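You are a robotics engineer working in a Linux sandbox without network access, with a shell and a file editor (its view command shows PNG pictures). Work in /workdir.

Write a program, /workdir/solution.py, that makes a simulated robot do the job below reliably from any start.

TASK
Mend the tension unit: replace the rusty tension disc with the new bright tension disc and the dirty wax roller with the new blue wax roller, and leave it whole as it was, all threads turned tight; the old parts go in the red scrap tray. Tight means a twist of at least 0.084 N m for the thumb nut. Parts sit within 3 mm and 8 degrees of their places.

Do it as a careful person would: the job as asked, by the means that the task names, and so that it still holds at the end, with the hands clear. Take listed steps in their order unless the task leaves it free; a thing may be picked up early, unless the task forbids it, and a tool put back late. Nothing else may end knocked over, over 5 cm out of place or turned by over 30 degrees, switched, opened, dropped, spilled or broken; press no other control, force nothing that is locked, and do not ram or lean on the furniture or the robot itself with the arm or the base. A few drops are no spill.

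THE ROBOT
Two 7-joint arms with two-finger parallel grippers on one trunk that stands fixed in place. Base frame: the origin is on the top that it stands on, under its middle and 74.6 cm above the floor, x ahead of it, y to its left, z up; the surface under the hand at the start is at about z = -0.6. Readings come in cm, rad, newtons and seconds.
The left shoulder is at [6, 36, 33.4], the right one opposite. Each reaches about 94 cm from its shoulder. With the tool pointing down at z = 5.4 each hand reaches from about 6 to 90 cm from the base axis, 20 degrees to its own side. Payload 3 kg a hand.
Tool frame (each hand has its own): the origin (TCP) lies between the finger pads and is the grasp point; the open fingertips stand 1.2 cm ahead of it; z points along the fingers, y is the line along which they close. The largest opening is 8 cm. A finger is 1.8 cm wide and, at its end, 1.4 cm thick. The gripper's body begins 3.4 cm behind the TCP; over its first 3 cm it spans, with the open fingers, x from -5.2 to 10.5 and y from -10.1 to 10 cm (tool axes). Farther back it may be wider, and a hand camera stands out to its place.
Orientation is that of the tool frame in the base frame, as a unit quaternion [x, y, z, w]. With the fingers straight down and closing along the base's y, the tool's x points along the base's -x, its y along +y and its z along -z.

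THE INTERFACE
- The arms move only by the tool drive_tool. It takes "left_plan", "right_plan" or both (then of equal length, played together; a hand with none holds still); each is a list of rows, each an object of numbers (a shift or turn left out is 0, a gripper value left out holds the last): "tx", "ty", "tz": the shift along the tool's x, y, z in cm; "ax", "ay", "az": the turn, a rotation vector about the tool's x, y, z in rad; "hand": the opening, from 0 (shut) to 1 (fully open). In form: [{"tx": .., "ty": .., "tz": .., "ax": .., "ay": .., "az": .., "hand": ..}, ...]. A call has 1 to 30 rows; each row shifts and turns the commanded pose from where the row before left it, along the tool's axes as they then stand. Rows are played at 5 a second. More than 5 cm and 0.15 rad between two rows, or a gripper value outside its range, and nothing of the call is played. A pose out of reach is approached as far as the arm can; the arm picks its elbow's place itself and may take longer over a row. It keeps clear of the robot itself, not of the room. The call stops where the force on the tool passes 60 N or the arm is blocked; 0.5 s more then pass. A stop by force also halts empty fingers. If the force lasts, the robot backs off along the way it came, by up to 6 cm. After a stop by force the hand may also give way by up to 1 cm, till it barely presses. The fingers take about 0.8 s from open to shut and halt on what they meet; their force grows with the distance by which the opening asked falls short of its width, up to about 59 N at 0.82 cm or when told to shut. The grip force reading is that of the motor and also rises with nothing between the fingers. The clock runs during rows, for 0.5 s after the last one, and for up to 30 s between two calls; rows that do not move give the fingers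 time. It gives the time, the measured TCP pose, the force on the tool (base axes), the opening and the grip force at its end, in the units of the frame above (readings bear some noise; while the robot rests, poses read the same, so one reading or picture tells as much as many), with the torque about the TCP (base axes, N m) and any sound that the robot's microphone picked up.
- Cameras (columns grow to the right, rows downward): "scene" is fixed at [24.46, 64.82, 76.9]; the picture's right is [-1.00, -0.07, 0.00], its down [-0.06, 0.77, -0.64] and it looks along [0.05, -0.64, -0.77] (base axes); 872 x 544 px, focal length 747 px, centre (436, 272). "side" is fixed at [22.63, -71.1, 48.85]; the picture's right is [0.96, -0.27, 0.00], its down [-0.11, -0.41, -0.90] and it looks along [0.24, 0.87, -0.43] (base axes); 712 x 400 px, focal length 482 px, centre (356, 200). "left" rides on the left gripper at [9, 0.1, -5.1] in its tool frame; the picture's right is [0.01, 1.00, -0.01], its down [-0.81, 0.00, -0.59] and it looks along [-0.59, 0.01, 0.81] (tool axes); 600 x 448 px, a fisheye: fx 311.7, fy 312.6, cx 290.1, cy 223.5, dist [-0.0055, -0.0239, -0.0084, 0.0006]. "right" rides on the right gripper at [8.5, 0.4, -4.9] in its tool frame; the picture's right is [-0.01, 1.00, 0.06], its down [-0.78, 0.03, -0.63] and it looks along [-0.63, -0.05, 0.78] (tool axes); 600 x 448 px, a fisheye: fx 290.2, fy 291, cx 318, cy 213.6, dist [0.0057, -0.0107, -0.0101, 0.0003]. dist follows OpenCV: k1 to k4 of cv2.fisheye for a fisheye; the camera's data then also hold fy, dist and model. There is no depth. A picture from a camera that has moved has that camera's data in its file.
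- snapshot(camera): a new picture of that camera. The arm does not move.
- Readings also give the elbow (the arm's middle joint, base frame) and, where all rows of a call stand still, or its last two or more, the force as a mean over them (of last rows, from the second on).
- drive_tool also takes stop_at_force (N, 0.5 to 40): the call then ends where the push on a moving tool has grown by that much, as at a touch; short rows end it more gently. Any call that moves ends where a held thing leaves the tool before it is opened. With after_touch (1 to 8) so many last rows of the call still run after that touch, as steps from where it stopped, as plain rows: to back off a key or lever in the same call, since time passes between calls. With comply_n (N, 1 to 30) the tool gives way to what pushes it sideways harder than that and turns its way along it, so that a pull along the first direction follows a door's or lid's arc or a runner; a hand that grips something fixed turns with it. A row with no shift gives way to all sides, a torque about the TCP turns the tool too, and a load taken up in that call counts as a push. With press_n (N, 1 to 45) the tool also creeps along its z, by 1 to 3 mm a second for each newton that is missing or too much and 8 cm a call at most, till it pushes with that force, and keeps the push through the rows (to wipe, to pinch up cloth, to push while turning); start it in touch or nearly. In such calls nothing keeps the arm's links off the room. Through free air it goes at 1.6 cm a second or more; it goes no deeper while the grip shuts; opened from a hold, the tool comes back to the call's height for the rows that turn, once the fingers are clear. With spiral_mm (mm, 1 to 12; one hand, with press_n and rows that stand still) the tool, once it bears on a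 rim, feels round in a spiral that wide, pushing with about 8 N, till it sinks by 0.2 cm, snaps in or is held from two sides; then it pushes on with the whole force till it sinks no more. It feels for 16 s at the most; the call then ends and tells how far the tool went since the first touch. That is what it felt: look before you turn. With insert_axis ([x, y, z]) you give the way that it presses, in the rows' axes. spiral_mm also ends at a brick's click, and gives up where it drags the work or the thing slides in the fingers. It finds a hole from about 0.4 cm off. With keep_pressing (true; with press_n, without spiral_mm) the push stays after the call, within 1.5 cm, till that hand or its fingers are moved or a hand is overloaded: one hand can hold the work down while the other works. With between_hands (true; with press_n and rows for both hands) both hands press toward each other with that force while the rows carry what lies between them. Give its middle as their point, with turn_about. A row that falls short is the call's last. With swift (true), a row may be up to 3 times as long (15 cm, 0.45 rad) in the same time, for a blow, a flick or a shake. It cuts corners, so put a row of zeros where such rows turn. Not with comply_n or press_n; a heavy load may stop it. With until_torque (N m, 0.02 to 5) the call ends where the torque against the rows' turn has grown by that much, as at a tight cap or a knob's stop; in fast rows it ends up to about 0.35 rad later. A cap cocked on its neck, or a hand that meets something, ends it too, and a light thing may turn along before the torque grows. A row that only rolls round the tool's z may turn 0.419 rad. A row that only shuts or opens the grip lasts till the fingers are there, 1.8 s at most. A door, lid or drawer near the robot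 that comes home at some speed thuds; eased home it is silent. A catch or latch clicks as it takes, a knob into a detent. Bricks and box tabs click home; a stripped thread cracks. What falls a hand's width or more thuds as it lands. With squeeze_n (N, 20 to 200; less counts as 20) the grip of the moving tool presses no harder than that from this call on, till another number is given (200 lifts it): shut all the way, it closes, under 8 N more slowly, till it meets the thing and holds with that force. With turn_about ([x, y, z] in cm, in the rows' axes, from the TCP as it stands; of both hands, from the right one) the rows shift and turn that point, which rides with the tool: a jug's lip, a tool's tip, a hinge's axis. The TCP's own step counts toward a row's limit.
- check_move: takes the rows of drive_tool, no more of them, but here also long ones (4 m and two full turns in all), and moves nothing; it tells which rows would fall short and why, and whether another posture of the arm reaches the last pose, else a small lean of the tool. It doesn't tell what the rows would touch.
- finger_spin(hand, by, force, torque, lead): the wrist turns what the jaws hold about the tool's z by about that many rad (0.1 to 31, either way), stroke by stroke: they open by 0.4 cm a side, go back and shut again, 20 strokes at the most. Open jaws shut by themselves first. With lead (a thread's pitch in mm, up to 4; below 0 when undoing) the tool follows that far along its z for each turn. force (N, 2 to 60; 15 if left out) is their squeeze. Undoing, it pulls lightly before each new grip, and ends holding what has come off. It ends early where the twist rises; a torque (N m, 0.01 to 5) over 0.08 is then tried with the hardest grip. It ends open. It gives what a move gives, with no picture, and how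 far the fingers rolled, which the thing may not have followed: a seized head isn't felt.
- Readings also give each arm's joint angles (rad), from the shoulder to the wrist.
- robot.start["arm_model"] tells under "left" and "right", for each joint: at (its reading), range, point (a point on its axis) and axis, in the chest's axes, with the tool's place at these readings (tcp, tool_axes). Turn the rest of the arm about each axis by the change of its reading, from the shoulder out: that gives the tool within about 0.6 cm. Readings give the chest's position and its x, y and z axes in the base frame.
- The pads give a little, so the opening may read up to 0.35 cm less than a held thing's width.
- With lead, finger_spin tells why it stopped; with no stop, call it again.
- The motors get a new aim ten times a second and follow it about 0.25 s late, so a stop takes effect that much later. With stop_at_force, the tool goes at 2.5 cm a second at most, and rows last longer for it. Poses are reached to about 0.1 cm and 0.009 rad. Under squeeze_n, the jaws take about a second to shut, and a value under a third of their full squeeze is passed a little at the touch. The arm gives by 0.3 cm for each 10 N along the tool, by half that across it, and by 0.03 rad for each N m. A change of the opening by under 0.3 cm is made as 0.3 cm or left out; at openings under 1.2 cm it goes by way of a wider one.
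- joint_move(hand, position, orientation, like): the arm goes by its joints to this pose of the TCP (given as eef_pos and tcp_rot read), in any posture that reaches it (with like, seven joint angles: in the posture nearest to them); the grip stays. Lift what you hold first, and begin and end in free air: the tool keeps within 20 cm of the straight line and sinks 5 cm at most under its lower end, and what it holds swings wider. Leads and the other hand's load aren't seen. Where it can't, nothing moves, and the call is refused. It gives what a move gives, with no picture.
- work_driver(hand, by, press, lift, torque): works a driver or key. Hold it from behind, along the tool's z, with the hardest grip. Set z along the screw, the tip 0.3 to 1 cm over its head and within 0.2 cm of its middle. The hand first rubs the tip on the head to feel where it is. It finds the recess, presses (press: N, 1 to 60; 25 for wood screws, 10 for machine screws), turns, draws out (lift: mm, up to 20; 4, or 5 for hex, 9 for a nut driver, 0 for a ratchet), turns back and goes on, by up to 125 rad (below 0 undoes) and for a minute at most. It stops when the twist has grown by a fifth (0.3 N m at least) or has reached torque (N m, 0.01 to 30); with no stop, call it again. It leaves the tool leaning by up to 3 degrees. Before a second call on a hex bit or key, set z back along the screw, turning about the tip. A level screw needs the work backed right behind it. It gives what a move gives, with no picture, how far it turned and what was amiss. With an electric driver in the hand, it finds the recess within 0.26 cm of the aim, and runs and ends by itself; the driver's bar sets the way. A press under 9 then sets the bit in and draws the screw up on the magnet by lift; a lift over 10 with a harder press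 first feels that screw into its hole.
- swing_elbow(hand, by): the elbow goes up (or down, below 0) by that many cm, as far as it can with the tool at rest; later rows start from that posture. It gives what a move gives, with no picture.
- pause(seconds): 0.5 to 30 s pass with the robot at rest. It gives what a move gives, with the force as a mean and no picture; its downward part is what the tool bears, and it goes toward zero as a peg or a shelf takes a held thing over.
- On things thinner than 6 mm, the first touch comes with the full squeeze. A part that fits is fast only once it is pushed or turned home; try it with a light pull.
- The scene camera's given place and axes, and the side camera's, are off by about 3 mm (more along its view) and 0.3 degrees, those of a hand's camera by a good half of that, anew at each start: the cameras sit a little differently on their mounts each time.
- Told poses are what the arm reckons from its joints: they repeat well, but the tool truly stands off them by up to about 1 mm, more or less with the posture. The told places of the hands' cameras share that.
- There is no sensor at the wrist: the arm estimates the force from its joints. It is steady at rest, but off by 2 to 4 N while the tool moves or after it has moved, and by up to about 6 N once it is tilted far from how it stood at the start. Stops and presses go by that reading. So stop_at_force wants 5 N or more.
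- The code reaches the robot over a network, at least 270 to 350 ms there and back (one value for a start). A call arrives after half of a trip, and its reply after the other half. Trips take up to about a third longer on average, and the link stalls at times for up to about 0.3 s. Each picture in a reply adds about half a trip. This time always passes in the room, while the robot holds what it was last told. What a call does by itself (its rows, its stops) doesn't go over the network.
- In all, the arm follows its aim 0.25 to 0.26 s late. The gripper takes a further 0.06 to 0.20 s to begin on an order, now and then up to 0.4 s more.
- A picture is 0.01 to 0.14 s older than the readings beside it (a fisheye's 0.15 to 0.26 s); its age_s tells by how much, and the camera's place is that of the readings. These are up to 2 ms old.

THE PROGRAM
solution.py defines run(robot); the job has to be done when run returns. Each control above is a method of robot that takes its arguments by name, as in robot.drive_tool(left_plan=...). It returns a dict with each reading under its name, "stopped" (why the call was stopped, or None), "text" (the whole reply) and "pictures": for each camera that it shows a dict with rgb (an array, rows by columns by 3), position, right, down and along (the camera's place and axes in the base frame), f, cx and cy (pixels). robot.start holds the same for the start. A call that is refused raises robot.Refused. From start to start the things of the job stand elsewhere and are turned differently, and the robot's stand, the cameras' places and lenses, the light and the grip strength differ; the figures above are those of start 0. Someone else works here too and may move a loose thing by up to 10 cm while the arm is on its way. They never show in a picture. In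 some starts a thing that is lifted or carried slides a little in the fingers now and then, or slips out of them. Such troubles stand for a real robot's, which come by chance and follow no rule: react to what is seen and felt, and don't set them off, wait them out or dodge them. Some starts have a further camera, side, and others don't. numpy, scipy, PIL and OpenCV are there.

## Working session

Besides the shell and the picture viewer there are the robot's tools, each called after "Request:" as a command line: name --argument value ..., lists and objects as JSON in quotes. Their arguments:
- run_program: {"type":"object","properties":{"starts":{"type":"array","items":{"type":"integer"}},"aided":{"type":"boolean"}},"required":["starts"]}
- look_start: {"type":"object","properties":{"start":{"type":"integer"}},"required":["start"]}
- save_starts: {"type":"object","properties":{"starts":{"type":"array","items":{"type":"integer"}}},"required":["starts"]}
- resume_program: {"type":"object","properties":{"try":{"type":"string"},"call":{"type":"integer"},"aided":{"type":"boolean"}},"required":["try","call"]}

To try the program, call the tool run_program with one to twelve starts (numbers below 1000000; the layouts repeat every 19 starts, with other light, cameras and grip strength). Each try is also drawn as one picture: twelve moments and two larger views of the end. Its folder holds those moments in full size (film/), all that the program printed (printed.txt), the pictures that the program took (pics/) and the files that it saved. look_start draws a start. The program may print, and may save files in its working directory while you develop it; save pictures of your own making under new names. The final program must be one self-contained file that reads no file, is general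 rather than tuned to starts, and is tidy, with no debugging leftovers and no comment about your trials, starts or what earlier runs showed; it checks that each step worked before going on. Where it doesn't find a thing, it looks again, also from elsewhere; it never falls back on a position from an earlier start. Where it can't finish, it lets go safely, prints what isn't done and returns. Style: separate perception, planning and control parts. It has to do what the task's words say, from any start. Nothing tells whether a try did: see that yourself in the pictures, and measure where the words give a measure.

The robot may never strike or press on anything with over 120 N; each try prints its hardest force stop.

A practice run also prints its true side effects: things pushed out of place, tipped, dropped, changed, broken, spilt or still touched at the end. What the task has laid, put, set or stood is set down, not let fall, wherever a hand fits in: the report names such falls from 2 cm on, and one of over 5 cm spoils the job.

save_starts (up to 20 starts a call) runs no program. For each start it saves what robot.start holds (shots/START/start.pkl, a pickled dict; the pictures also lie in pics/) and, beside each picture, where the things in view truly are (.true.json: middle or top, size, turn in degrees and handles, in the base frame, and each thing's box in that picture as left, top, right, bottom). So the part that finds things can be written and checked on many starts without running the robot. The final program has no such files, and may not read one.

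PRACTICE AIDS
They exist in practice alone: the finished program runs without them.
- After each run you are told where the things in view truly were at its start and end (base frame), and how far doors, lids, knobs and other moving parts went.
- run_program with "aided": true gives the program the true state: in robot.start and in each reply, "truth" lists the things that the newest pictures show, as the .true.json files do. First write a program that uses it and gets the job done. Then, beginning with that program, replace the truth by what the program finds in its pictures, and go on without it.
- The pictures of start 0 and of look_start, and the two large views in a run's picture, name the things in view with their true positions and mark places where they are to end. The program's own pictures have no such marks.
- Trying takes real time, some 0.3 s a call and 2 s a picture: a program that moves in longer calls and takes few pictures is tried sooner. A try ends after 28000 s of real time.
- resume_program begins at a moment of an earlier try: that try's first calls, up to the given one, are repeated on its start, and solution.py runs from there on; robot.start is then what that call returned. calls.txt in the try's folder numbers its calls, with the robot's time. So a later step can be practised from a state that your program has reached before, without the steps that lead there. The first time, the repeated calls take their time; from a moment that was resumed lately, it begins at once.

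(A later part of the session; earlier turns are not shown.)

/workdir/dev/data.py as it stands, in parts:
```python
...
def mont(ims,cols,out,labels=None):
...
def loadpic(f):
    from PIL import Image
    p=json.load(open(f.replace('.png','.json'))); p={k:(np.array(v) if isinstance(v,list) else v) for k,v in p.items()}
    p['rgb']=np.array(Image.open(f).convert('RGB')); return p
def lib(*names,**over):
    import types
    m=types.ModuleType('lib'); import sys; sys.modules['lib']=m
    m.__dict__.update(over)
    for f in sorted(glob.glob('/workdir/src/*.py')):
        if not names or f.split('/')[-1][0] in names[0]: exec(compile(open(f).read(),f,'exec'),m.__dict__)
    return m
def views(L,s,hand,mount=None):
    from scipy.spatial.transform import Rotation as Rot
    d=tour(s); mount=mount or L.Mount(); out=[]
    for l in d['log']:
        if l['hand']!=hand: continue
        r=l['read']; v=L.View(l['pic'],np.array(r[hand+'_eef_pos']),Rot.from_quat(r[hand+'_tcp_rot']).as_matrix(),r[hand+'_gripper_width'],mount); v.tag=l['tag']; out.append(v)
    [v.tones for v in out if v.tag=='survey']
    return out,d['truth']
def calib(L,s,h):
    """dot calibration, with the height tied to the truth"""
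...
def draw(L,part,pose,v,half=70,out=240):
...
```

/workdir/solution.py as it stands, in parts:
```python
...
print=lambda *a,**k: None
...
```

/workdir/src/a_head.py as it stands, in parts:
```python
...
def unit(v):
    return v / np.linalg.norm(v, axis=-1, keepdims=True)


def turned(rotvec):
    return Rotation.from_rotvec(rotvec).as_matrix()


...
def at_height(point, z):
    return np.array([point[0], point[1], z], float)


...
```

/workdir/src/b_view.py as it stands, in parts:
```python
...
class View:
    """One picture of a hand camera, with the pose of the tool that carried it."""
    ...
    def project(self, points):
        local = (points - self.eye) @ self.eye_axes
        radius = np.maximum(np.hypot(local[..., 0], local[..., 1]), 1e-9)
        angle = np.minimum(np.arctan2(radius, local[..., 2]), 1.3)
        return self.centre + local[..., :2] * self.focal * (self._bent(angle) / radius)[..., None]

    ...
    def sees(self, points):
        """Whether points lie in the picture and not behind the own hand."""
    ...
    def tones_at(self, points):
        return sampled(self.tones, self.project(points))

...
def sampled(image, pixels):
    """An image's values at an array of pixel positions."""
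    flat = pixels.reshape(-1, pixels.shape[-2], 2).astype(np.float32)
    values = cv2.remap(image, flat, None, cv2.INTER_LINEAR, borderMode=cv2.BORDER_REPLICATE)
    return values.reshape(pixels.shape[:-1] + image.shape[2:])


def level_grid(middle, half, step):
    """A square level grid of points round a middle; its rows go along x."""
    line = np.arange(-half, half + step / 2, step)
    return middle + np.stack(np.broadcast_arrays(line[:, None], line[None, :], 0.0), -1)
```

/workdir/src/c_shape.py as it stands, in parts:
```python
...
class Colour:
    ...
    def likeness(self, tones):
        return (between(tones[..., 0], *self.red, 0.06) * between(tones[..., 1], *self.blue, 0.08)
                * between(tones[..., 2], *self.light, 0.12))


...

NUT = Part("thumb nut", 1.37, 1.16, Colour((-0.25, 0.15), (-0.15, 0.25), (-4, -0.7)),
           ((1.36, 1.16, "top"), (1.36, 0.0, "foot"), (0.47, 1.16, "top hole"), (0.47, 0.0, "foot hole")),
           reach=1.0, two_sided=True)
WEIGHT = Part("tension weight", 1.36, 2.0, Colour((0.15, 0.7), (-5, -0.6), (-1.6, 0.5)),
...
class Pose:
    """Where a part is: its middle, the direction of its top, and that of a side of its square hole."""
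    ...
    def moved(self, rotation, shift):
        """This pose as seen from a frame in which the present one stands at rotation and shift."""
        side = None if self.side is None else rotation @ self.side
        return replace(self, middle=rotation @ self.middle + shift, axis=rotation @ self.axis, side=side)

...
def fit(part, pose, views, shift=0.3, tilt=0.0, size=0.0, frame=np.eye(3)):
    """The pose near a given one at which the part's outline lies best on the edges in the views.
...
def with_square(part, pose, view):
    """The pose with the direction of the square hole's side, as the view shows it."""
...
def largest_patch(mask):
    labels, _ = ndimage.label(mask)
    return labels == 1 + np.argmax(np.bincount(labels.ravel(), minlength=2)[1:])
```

View /workdir/v/t.png

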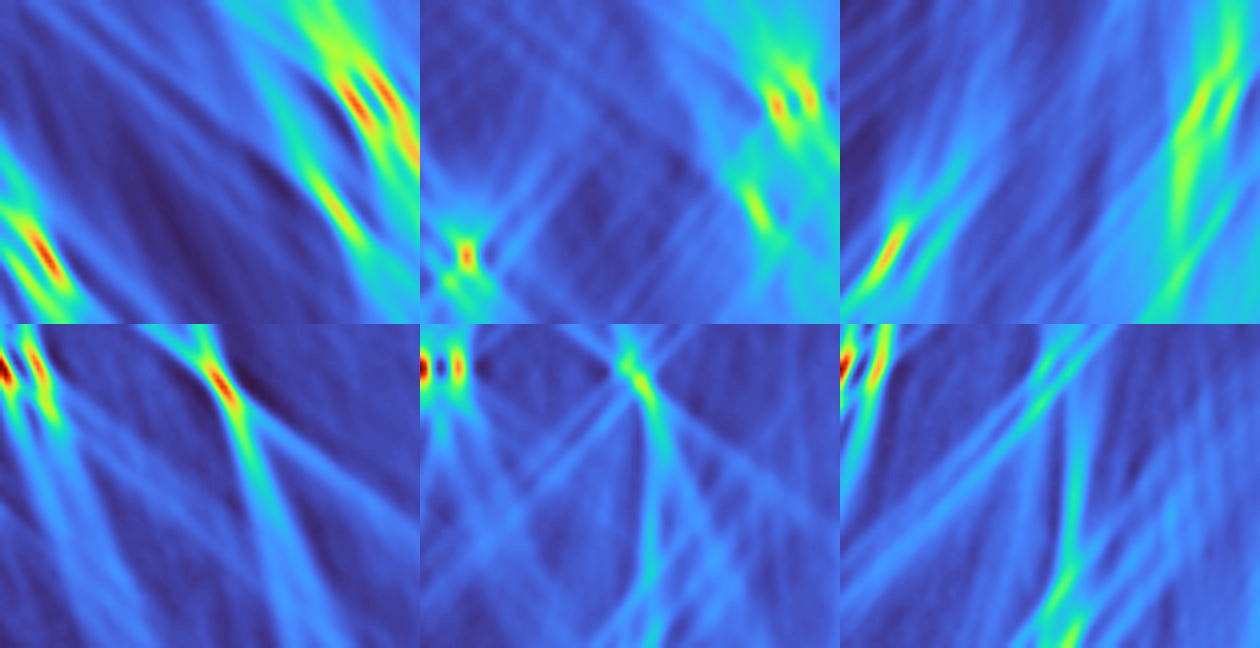

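```bash
cd /workdir && python - <<'EOF'
import re
s=open('src/c_shape.py').read()
s=re.sub(r'DISC_RINGS = .*?\n.*?\n','''DISC_RINGS = ((2.23, 0.97, "top"), (2.08, 0.96, "top hole"), (1.98, 0.40, "crease"),
              (0.52, 0.19, "top hole"), (2.14, 0.33, "foot"), (0.52, 0.0, "foot hole"))
''',s,1)
s=s.replace('''((1.36, 1.16, "top"), (1.36, 0.0, "foot"), (0.47, 1.16, "top hole"), (0.47, 0.0, "foot hole")),
           reach''','''((1.40, 1.09, "top outline"), (1.40, 0.07, "foot outline"), (0.48, 1.16, "top hole"),
            (0.48, 0.0, "foot hole")), reach''').replace('"thumb nut", 1.37','"thumb nut", 1.39')
open('src/c_shape.py','w').write(s)
EOF
cat >> dev/data.py <<'EOF'
def oldviews(L):
    V,T,top=calib(L,0,'left'); v0=V[0]; out={}
    for f in sorted(glob.glob('/workdir/runs/00[56]_start0/pics/*.png')):
        p=loadpic(f); A=np.column_stack([p[k] for k in('right','down','along')])@np.linalg.inv(v0.told_axes)
        out[int(f[-12:-9])]=L.View(p,p['position']-A@v0.told_place,A,5.0,v0.mount)
    return out,top
EOF
cat > dev/t_hand.py <<'EOF'
import sys,time; sys.path.insert(0,'dev')
from data import *; import cv2
from dataclasses import replace
np.set_printoptions(precision=2,suppress=True,linewidth=200)
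L=lib(); O,top=oldviews(L); rng=np.random.default_rng(0); ims=[]; lab=[]
for part,z,ns in ((L.NUT,0.6,(41,260,263,268)),(L.WEIGHT,1.2,(57,61,194,200)),(L.OLD_DISC,.9,(77,80)),(L.CAP,.5,(104,106,109,238,244)),(L.OLD_ROLLER,.6,(125,128)),(L.NEW_DISC,.9,(170,172,177)),(L.NEW_ROLLER,.7,(214,216,222))):
    for n in ns:
        v=O[n]; out=[]
        for k in range(6):
            d=rng.normal(size=3)*[.25,0,.25]*(k>0); ax=L.turned([0,rng.normal()*0.12*(k>0),0])@[0,0,-1]
            p=L.Pose(np.array([0,0,z])+d,ax,scale=0.993).moved(v.axes,v.tcp)
            p=L.fit(part,p,[v],(.35,.05,.35),(.02,.2,0),0,v.axes); p=L.with_square(part,p,v); p=L.fit(part,p,[v],(.15,.05,.15),(.01,.08,0),0,v.axes)
            q=p.moved(v.axes.T,-v.axes.T@v.tcp); out.append(np.r_[q.middle,np.degrees(q.axis[:2]),q.score])
            if k==0: ims.append(draw(L,part,p,v,85,320)); lab.append(n)
        out=np.array(out); print(part.name[-6:],n,out[0],'sd',out.std(0))
mont(ims,6,'v/t.png',lab)
EOF
python dev/t_hand.py
```

```text
mb nut 41 [-0.07  0.02  0.31  0.02 -0.5   0.65] sd [0.   0.   0.   0.02 0.02 0.  ]
mb nut 260 [ 0.01  0.03  0.71 -0.08 -0.48  0.67] sd [0.   0.   0.   0.01 0.   0.  ]
mb nut 263 [-0.1   0.02  0.77  0.32 -0.41  0.66] sd [0.   0.   0.   0.01 0.01 0.  ]
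mb nut 268 [-0.09  0.02  0.77  0.02 -0.49  0.66] sd [0.   0.   0.   0.01 0.03 0.  ]
weight 57 [-0.06  0.02  1.22  0.95 -0.44  0.63] sd [0.   0.   0.   0.01 0.02 0.  ]
weight 61 [-0.06  0.02  1.23  0.91 -0.35  0.64] sd [0.   0.   0.   0.   0.01 0.  ]
weight 194 [-0.16  0.02  1.22  1.31 -0.26  0.64] sd [0.   0.   0.   0.01 0.01 0.  ]
weight 200 [-0.15  0.01  1.21  1.42 -0.26  0.62] sd [0.   0.   0.   0.02 0.02 0.  ]
n disc 77 [-0.    0.03  0.88 -0.1  -0.1   0.61] sd [0.   0.   0.   0.02 0.01 0.  ]
n disc 80 [ 0.02  0.03  0.86  0.07 -0.21  0.7 ] sd [0. 0. 0. 0. 0. 0.]
ng cap 104 [-0.15  0.02  0.51 -1.88  0.3   0.67] sd [0.   0.   0.   0.01 0.05 0.  ]
ng cap 106 [-0.14  0.01  0.5  -2.25 -0.84  0.7 ] sd [0.   0.   0.   0.01 0.01 0.  ]
ng cap 109 [-0.14  0.01  0.52 -1.63 -0.27  0.73] sd [0.   0.   0.   0.01 0.01 0.  ]
ng cap 238 [-0.14  0.01  0.67 -2.22 -0.3   0.76] sd [0.   0.   0.   0.01 0.   0.  ]
ng cap 244 [-0.2   0.01  0.71 -1.88  0.07  0.73] sd [0.   0.   0.   0.05 0.02 0.  ]
roller 125 [ 0.03  0.02  0.49 -0.95 -0.09  0.74] sd [0.   0.   0.   0.01 0.01 0.  ]
roller 128 [ 0.01  0.02  0.49 -0.1  -0.09  0.72] sd [0.   0.   0.   0.02 0.02 0.  ]
n disc 170 [ 0.09  0.02  0.87 -0.23 -0.07  0.73] sd [0. 0. 0. 0. 0. 0.]
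n disc 172 [ 0.09  0.03  0.87 -0.28 -0.01  0.63] sd [0. 0. 0. 0. 0. 0.]
n disc 177 [ 0.08  0.02  0.88 -0.21 -0.07  0.66] sd [0.04 0.   0.35 9.05 0.01 0.13]
roller 214 [-0.01  0.01  0.63 -0.58 -0.22  0.69] sd [0.01 0.   0.01 0.07 0.03 0.  ]
roller 216 [-0.02  0.01  0.64 -0.76 -0.03  0.64] sd [0.   0.   0.   0.01 0.02 0.  ]
roller 222 [-0.04  0.02  0.66 -0.81  0.19  0.67] sd [0.   0.   0.   0.01 0.02 0.  ]<stdin>:3: DeprecationWarning: 'count' is passed as positional argument
```

View /workdir/v/t.png

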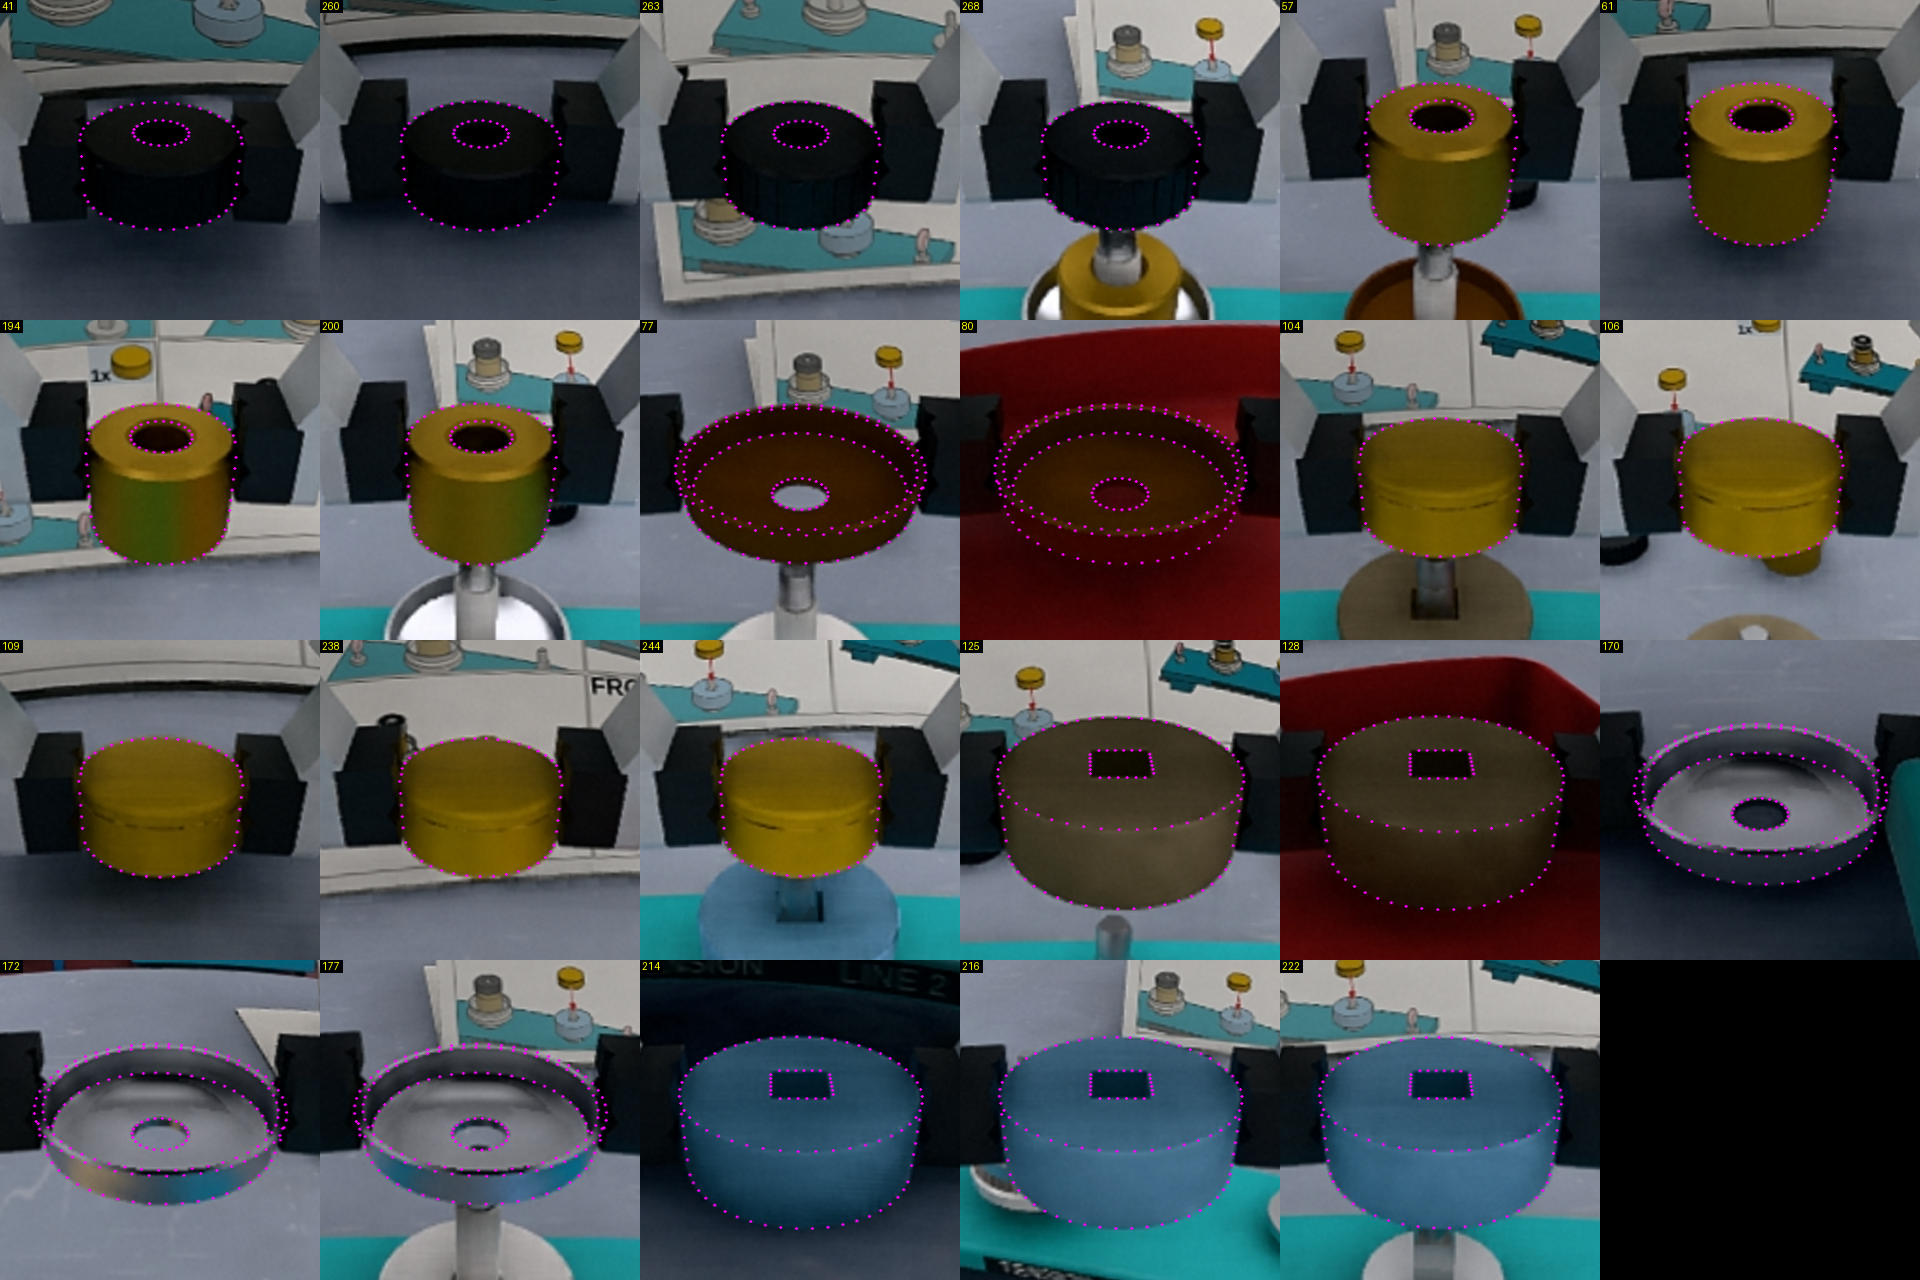

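```bash
cd /workdir && cat > dev/t_map.py <<'EOF'
import sys,time; sys.path.insert(0,'dev')
from data import *; import cv2
L=lib(); ims=[]; lab=[]
X,Y=np.meshgrid(np.arange(0,75,.35),np.arange(-50,75,.35),indexing='ij'); G=np.stack([X,Y,0*X-0.55],-1)
for s in (0,2,4,5,8,11,13,14,16,17):
    V=[v for h in('right','left') for v in views(L,s,h)[0] if v.tag=='survey']
    W=np.array([v.sees(G)*(-L.unit(G-v.eye)[...,2])**12 for v in V]); W/=W.sum(0)+1e-12
    t=sum(w[...,None]*v.tones_at(G) for w,v in zip(W,V)); rgb=sum(w[...,None]*L.sampled(v.rgb,v.project(G)) for w,v in zip(W,V))
    ims+=[rgb[::-1,::-1].astype(np.uint8),(128+t*[900,900,250]).clip(0,255)[::-1,::-1].astype(np.uint8),(L.GREY.likeness(t)*255)[::-1,::-1,None].repeat(3,2).astype(np.uint8)]; lab+=[s]*3
mont(ims,6,'v/t.png',lab)
EOF
python dev/t_map.py
```

```text
(no output)
```

View /workdir/v/t.png

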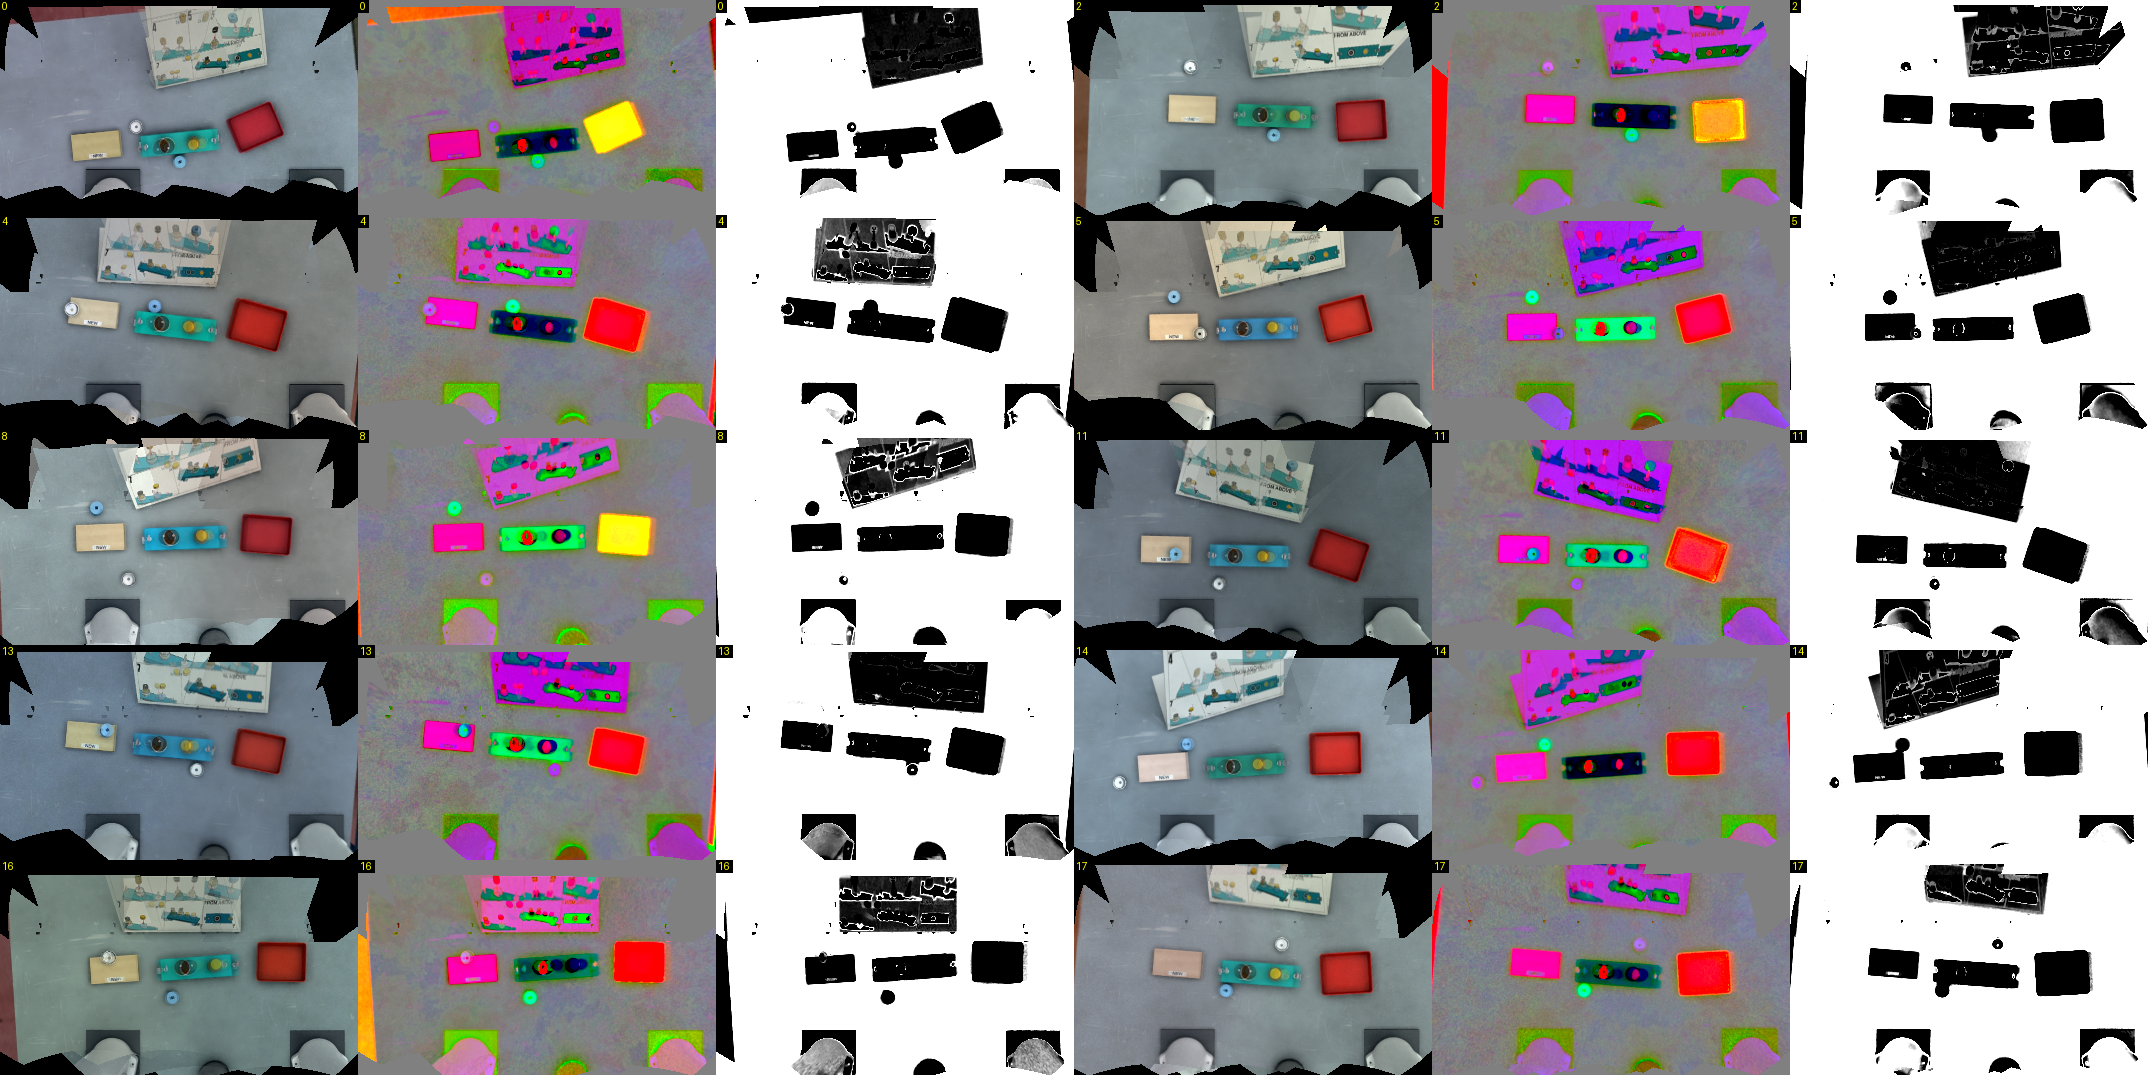

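```bash
cd /workdir && cat > dev/t_unit.py <<'EOF'
import sys,time; sys.path.insert(0,'dev')
from data import *; import cv2
np.set_printoptions(precision=2,suppress=True,linewidth=200)
L=lib(); ims=[]; lab=[]
for s in range(0,19,2):
    V,T,top=calib(L,s,'right'); p=L.fit(L.CAP,L.Pose(np.array(T['retaining cap']['centre'])),[v for v in V if v.tag=='cap'],0.2,0,0.03); sc=L.gap(p.middle,top)/9.67
    u=L.unit(L.at_height(p.middle-top,0)); w=np.cross(L.UP,u); S=[v for v in V if v.tag=='survey']
    G=L.level_grid(top-[0,0,5.2*sc],22,0.1); m=L.largest_patch(L.PLATE.likeness(S[1].tones_at(G))>.5); P=(G[m]-top)/sc
    tb=np.array(T['scrap']['top']); G=L.level_grid(tb+[0,0,2.6],14,0.1); m=L.largest_patch(L.RED.likeness(S[0].tones_at(G))>.5); r=cv2.minAreaRect(G[m][:,:2].astype(np.float32))
    z=lambda n:(np.array(T[n]['foot_top_z'])-top[2])/sc
    print(s,'%.3f'%sc,np.array([(P@u).min(),(P@u).max(),(P@w).min(),(P@w).max()]),'tray',np.array(r[0])-tb[:2],np.array(r[1]),T.get('red scrap tray',{}).get('size'),'floor %.2f'%((tb[2]-top[2])/sc),z('tension weight'),z('rusty tension disc'),z('retaining cap'),z('dirty wax roller'),z('blue wax roller')[0].round(2),T['leaflet']['size'])
    if s in (0,8):
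        v=[v for v in V if v.tag=='cap'][1]
        A,Z=np.meshgrid(np.arange(-11,21,0.025),np.arange(1,-9,-0.025)); im=L.sampled(v.rgb,v.project(top+sc*(A[...,None]*u+Z[...,None]*L.UP))).astype(np.uint8)
        im[::40,::4]=255; im[::4,::40]=255; im[:,440]=255;im[40]=255; ims.append(im)
mont(ims,1,'v/t.png')
EOF
python dev/t_unit.py
```

```text
0 0.993 [-7.96 17.84 -3.59  3.78] tray [ 0.09 -0.04] [12.08 16.  ] [16.1, 12.2, 2.8] floor -8.45 [-3.72 -1.7 ] [-3.92 -2.91] [-2.71 -1.3 ] [-4.62 -3.01] -8.85 [39.9, 18.3, 25.2]
2 1.015 [-8.11 17.62 -3.78  3.36] tray [-0.14  0.14] [13.06 16.16] [16.3, 13.1, 2.9] floor -8.47 [-3.64 -1.67] [-3.83 -2.85] [-2.65 -1.27] [-4.52 -2.95] -8.76 [45.0, 20.6, 28.4]
4 1.032 [-7.93 18.02 -3.63  5.01] tray [ 0.01 -0.08] [17.75 13.95] [17.7, 13.9, 3.2] floor -8.42 [-3.67 -1.64] [-3.87 -2.9 ] [-2.71 -1.35] [-4.55 -3.  ] -8.81 [41.8, 19.2, 26.4]
6 0.997 [-7.67 17.89 -3.64  3.33] tray [-0.05 -0.16] [12.56 15.5 ] [15.7, 12.7, 2.8] floor -8.47 [-3.65 -1.65] [-3.85 -2.95] [-2.65 -1.35] [-4.56 -3.05] -9.27 [41.8, 19.2, 26.4]
8 1.024 [-8.01 17.8  -3.67  3.41] tray [-0.15 -0.07] [16.14 12.18] [16.3, 12.3, 2.8] floor -8.49 [-3.7  -1.65] [-3.9  -2.92] [-2.63 -1.26] [-4.58 -3.02] -8.78 [45.4, 20.8, 28.7]
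10 0.979 [-7.89 17.91 -3.58  3.68] tray [ 0.05 -0.09] [13.41 16.73] [16.9, 13.5, 2.8] floor -8.37 [-3.67 -1.63] [-3.87 -2.95] [-2.65 -1.32] [-4.59 -3.06] -8.78 [41.0, 18.8, 25.9]
12 1.010 [-7.99 17.51 -3.53  3.33] tray [-0.13  0.04] [12.46 17.23] [17.1, 12.5, 3.0] floor -8.41 [-3.66 -1.68] [-3.86 -2.87] [-2.67 -1.28] [-4.55 -2.97] -8.81 [44.6, 20.4, 28.2]
14 0.971 [-7.91 17.84 -3.72  3.45] tray [-0.18 -0.  ] [13.6 16.7] [16.8, 13.7, 2.9] floor -8.38 [-3.65 -1.69] [-3.85 -2.93] [-2.62 -1.28] [-4.57 -3.03] -8.79 [42.3, 19.4, 26.7]
16 0.999 [-8.05 17.71 -3.74  3.31] tray [-0.18 -0.03] [15.66 12.48] [15.8, 12.6, 3.0] floor -8.40 [-3.7  -1.59] [-3.9  -2.89] [-2.59 -1.29] [-4.5  -2.99] -8.8 [41.3, 18.9, 26.1]
18 0.992 [-7.9  17.61 -3.49  3.32] tray [-0.09  0.05] [17.79 11.93] [17.9, 12.0, 3.2] floor -8.36 [-3.72 -1.71] [-3.92 -2.92] [-2.71 -1.3 ] [-4.53 -3.02] -7.66 [41.2, 18.9, 26.0]
```

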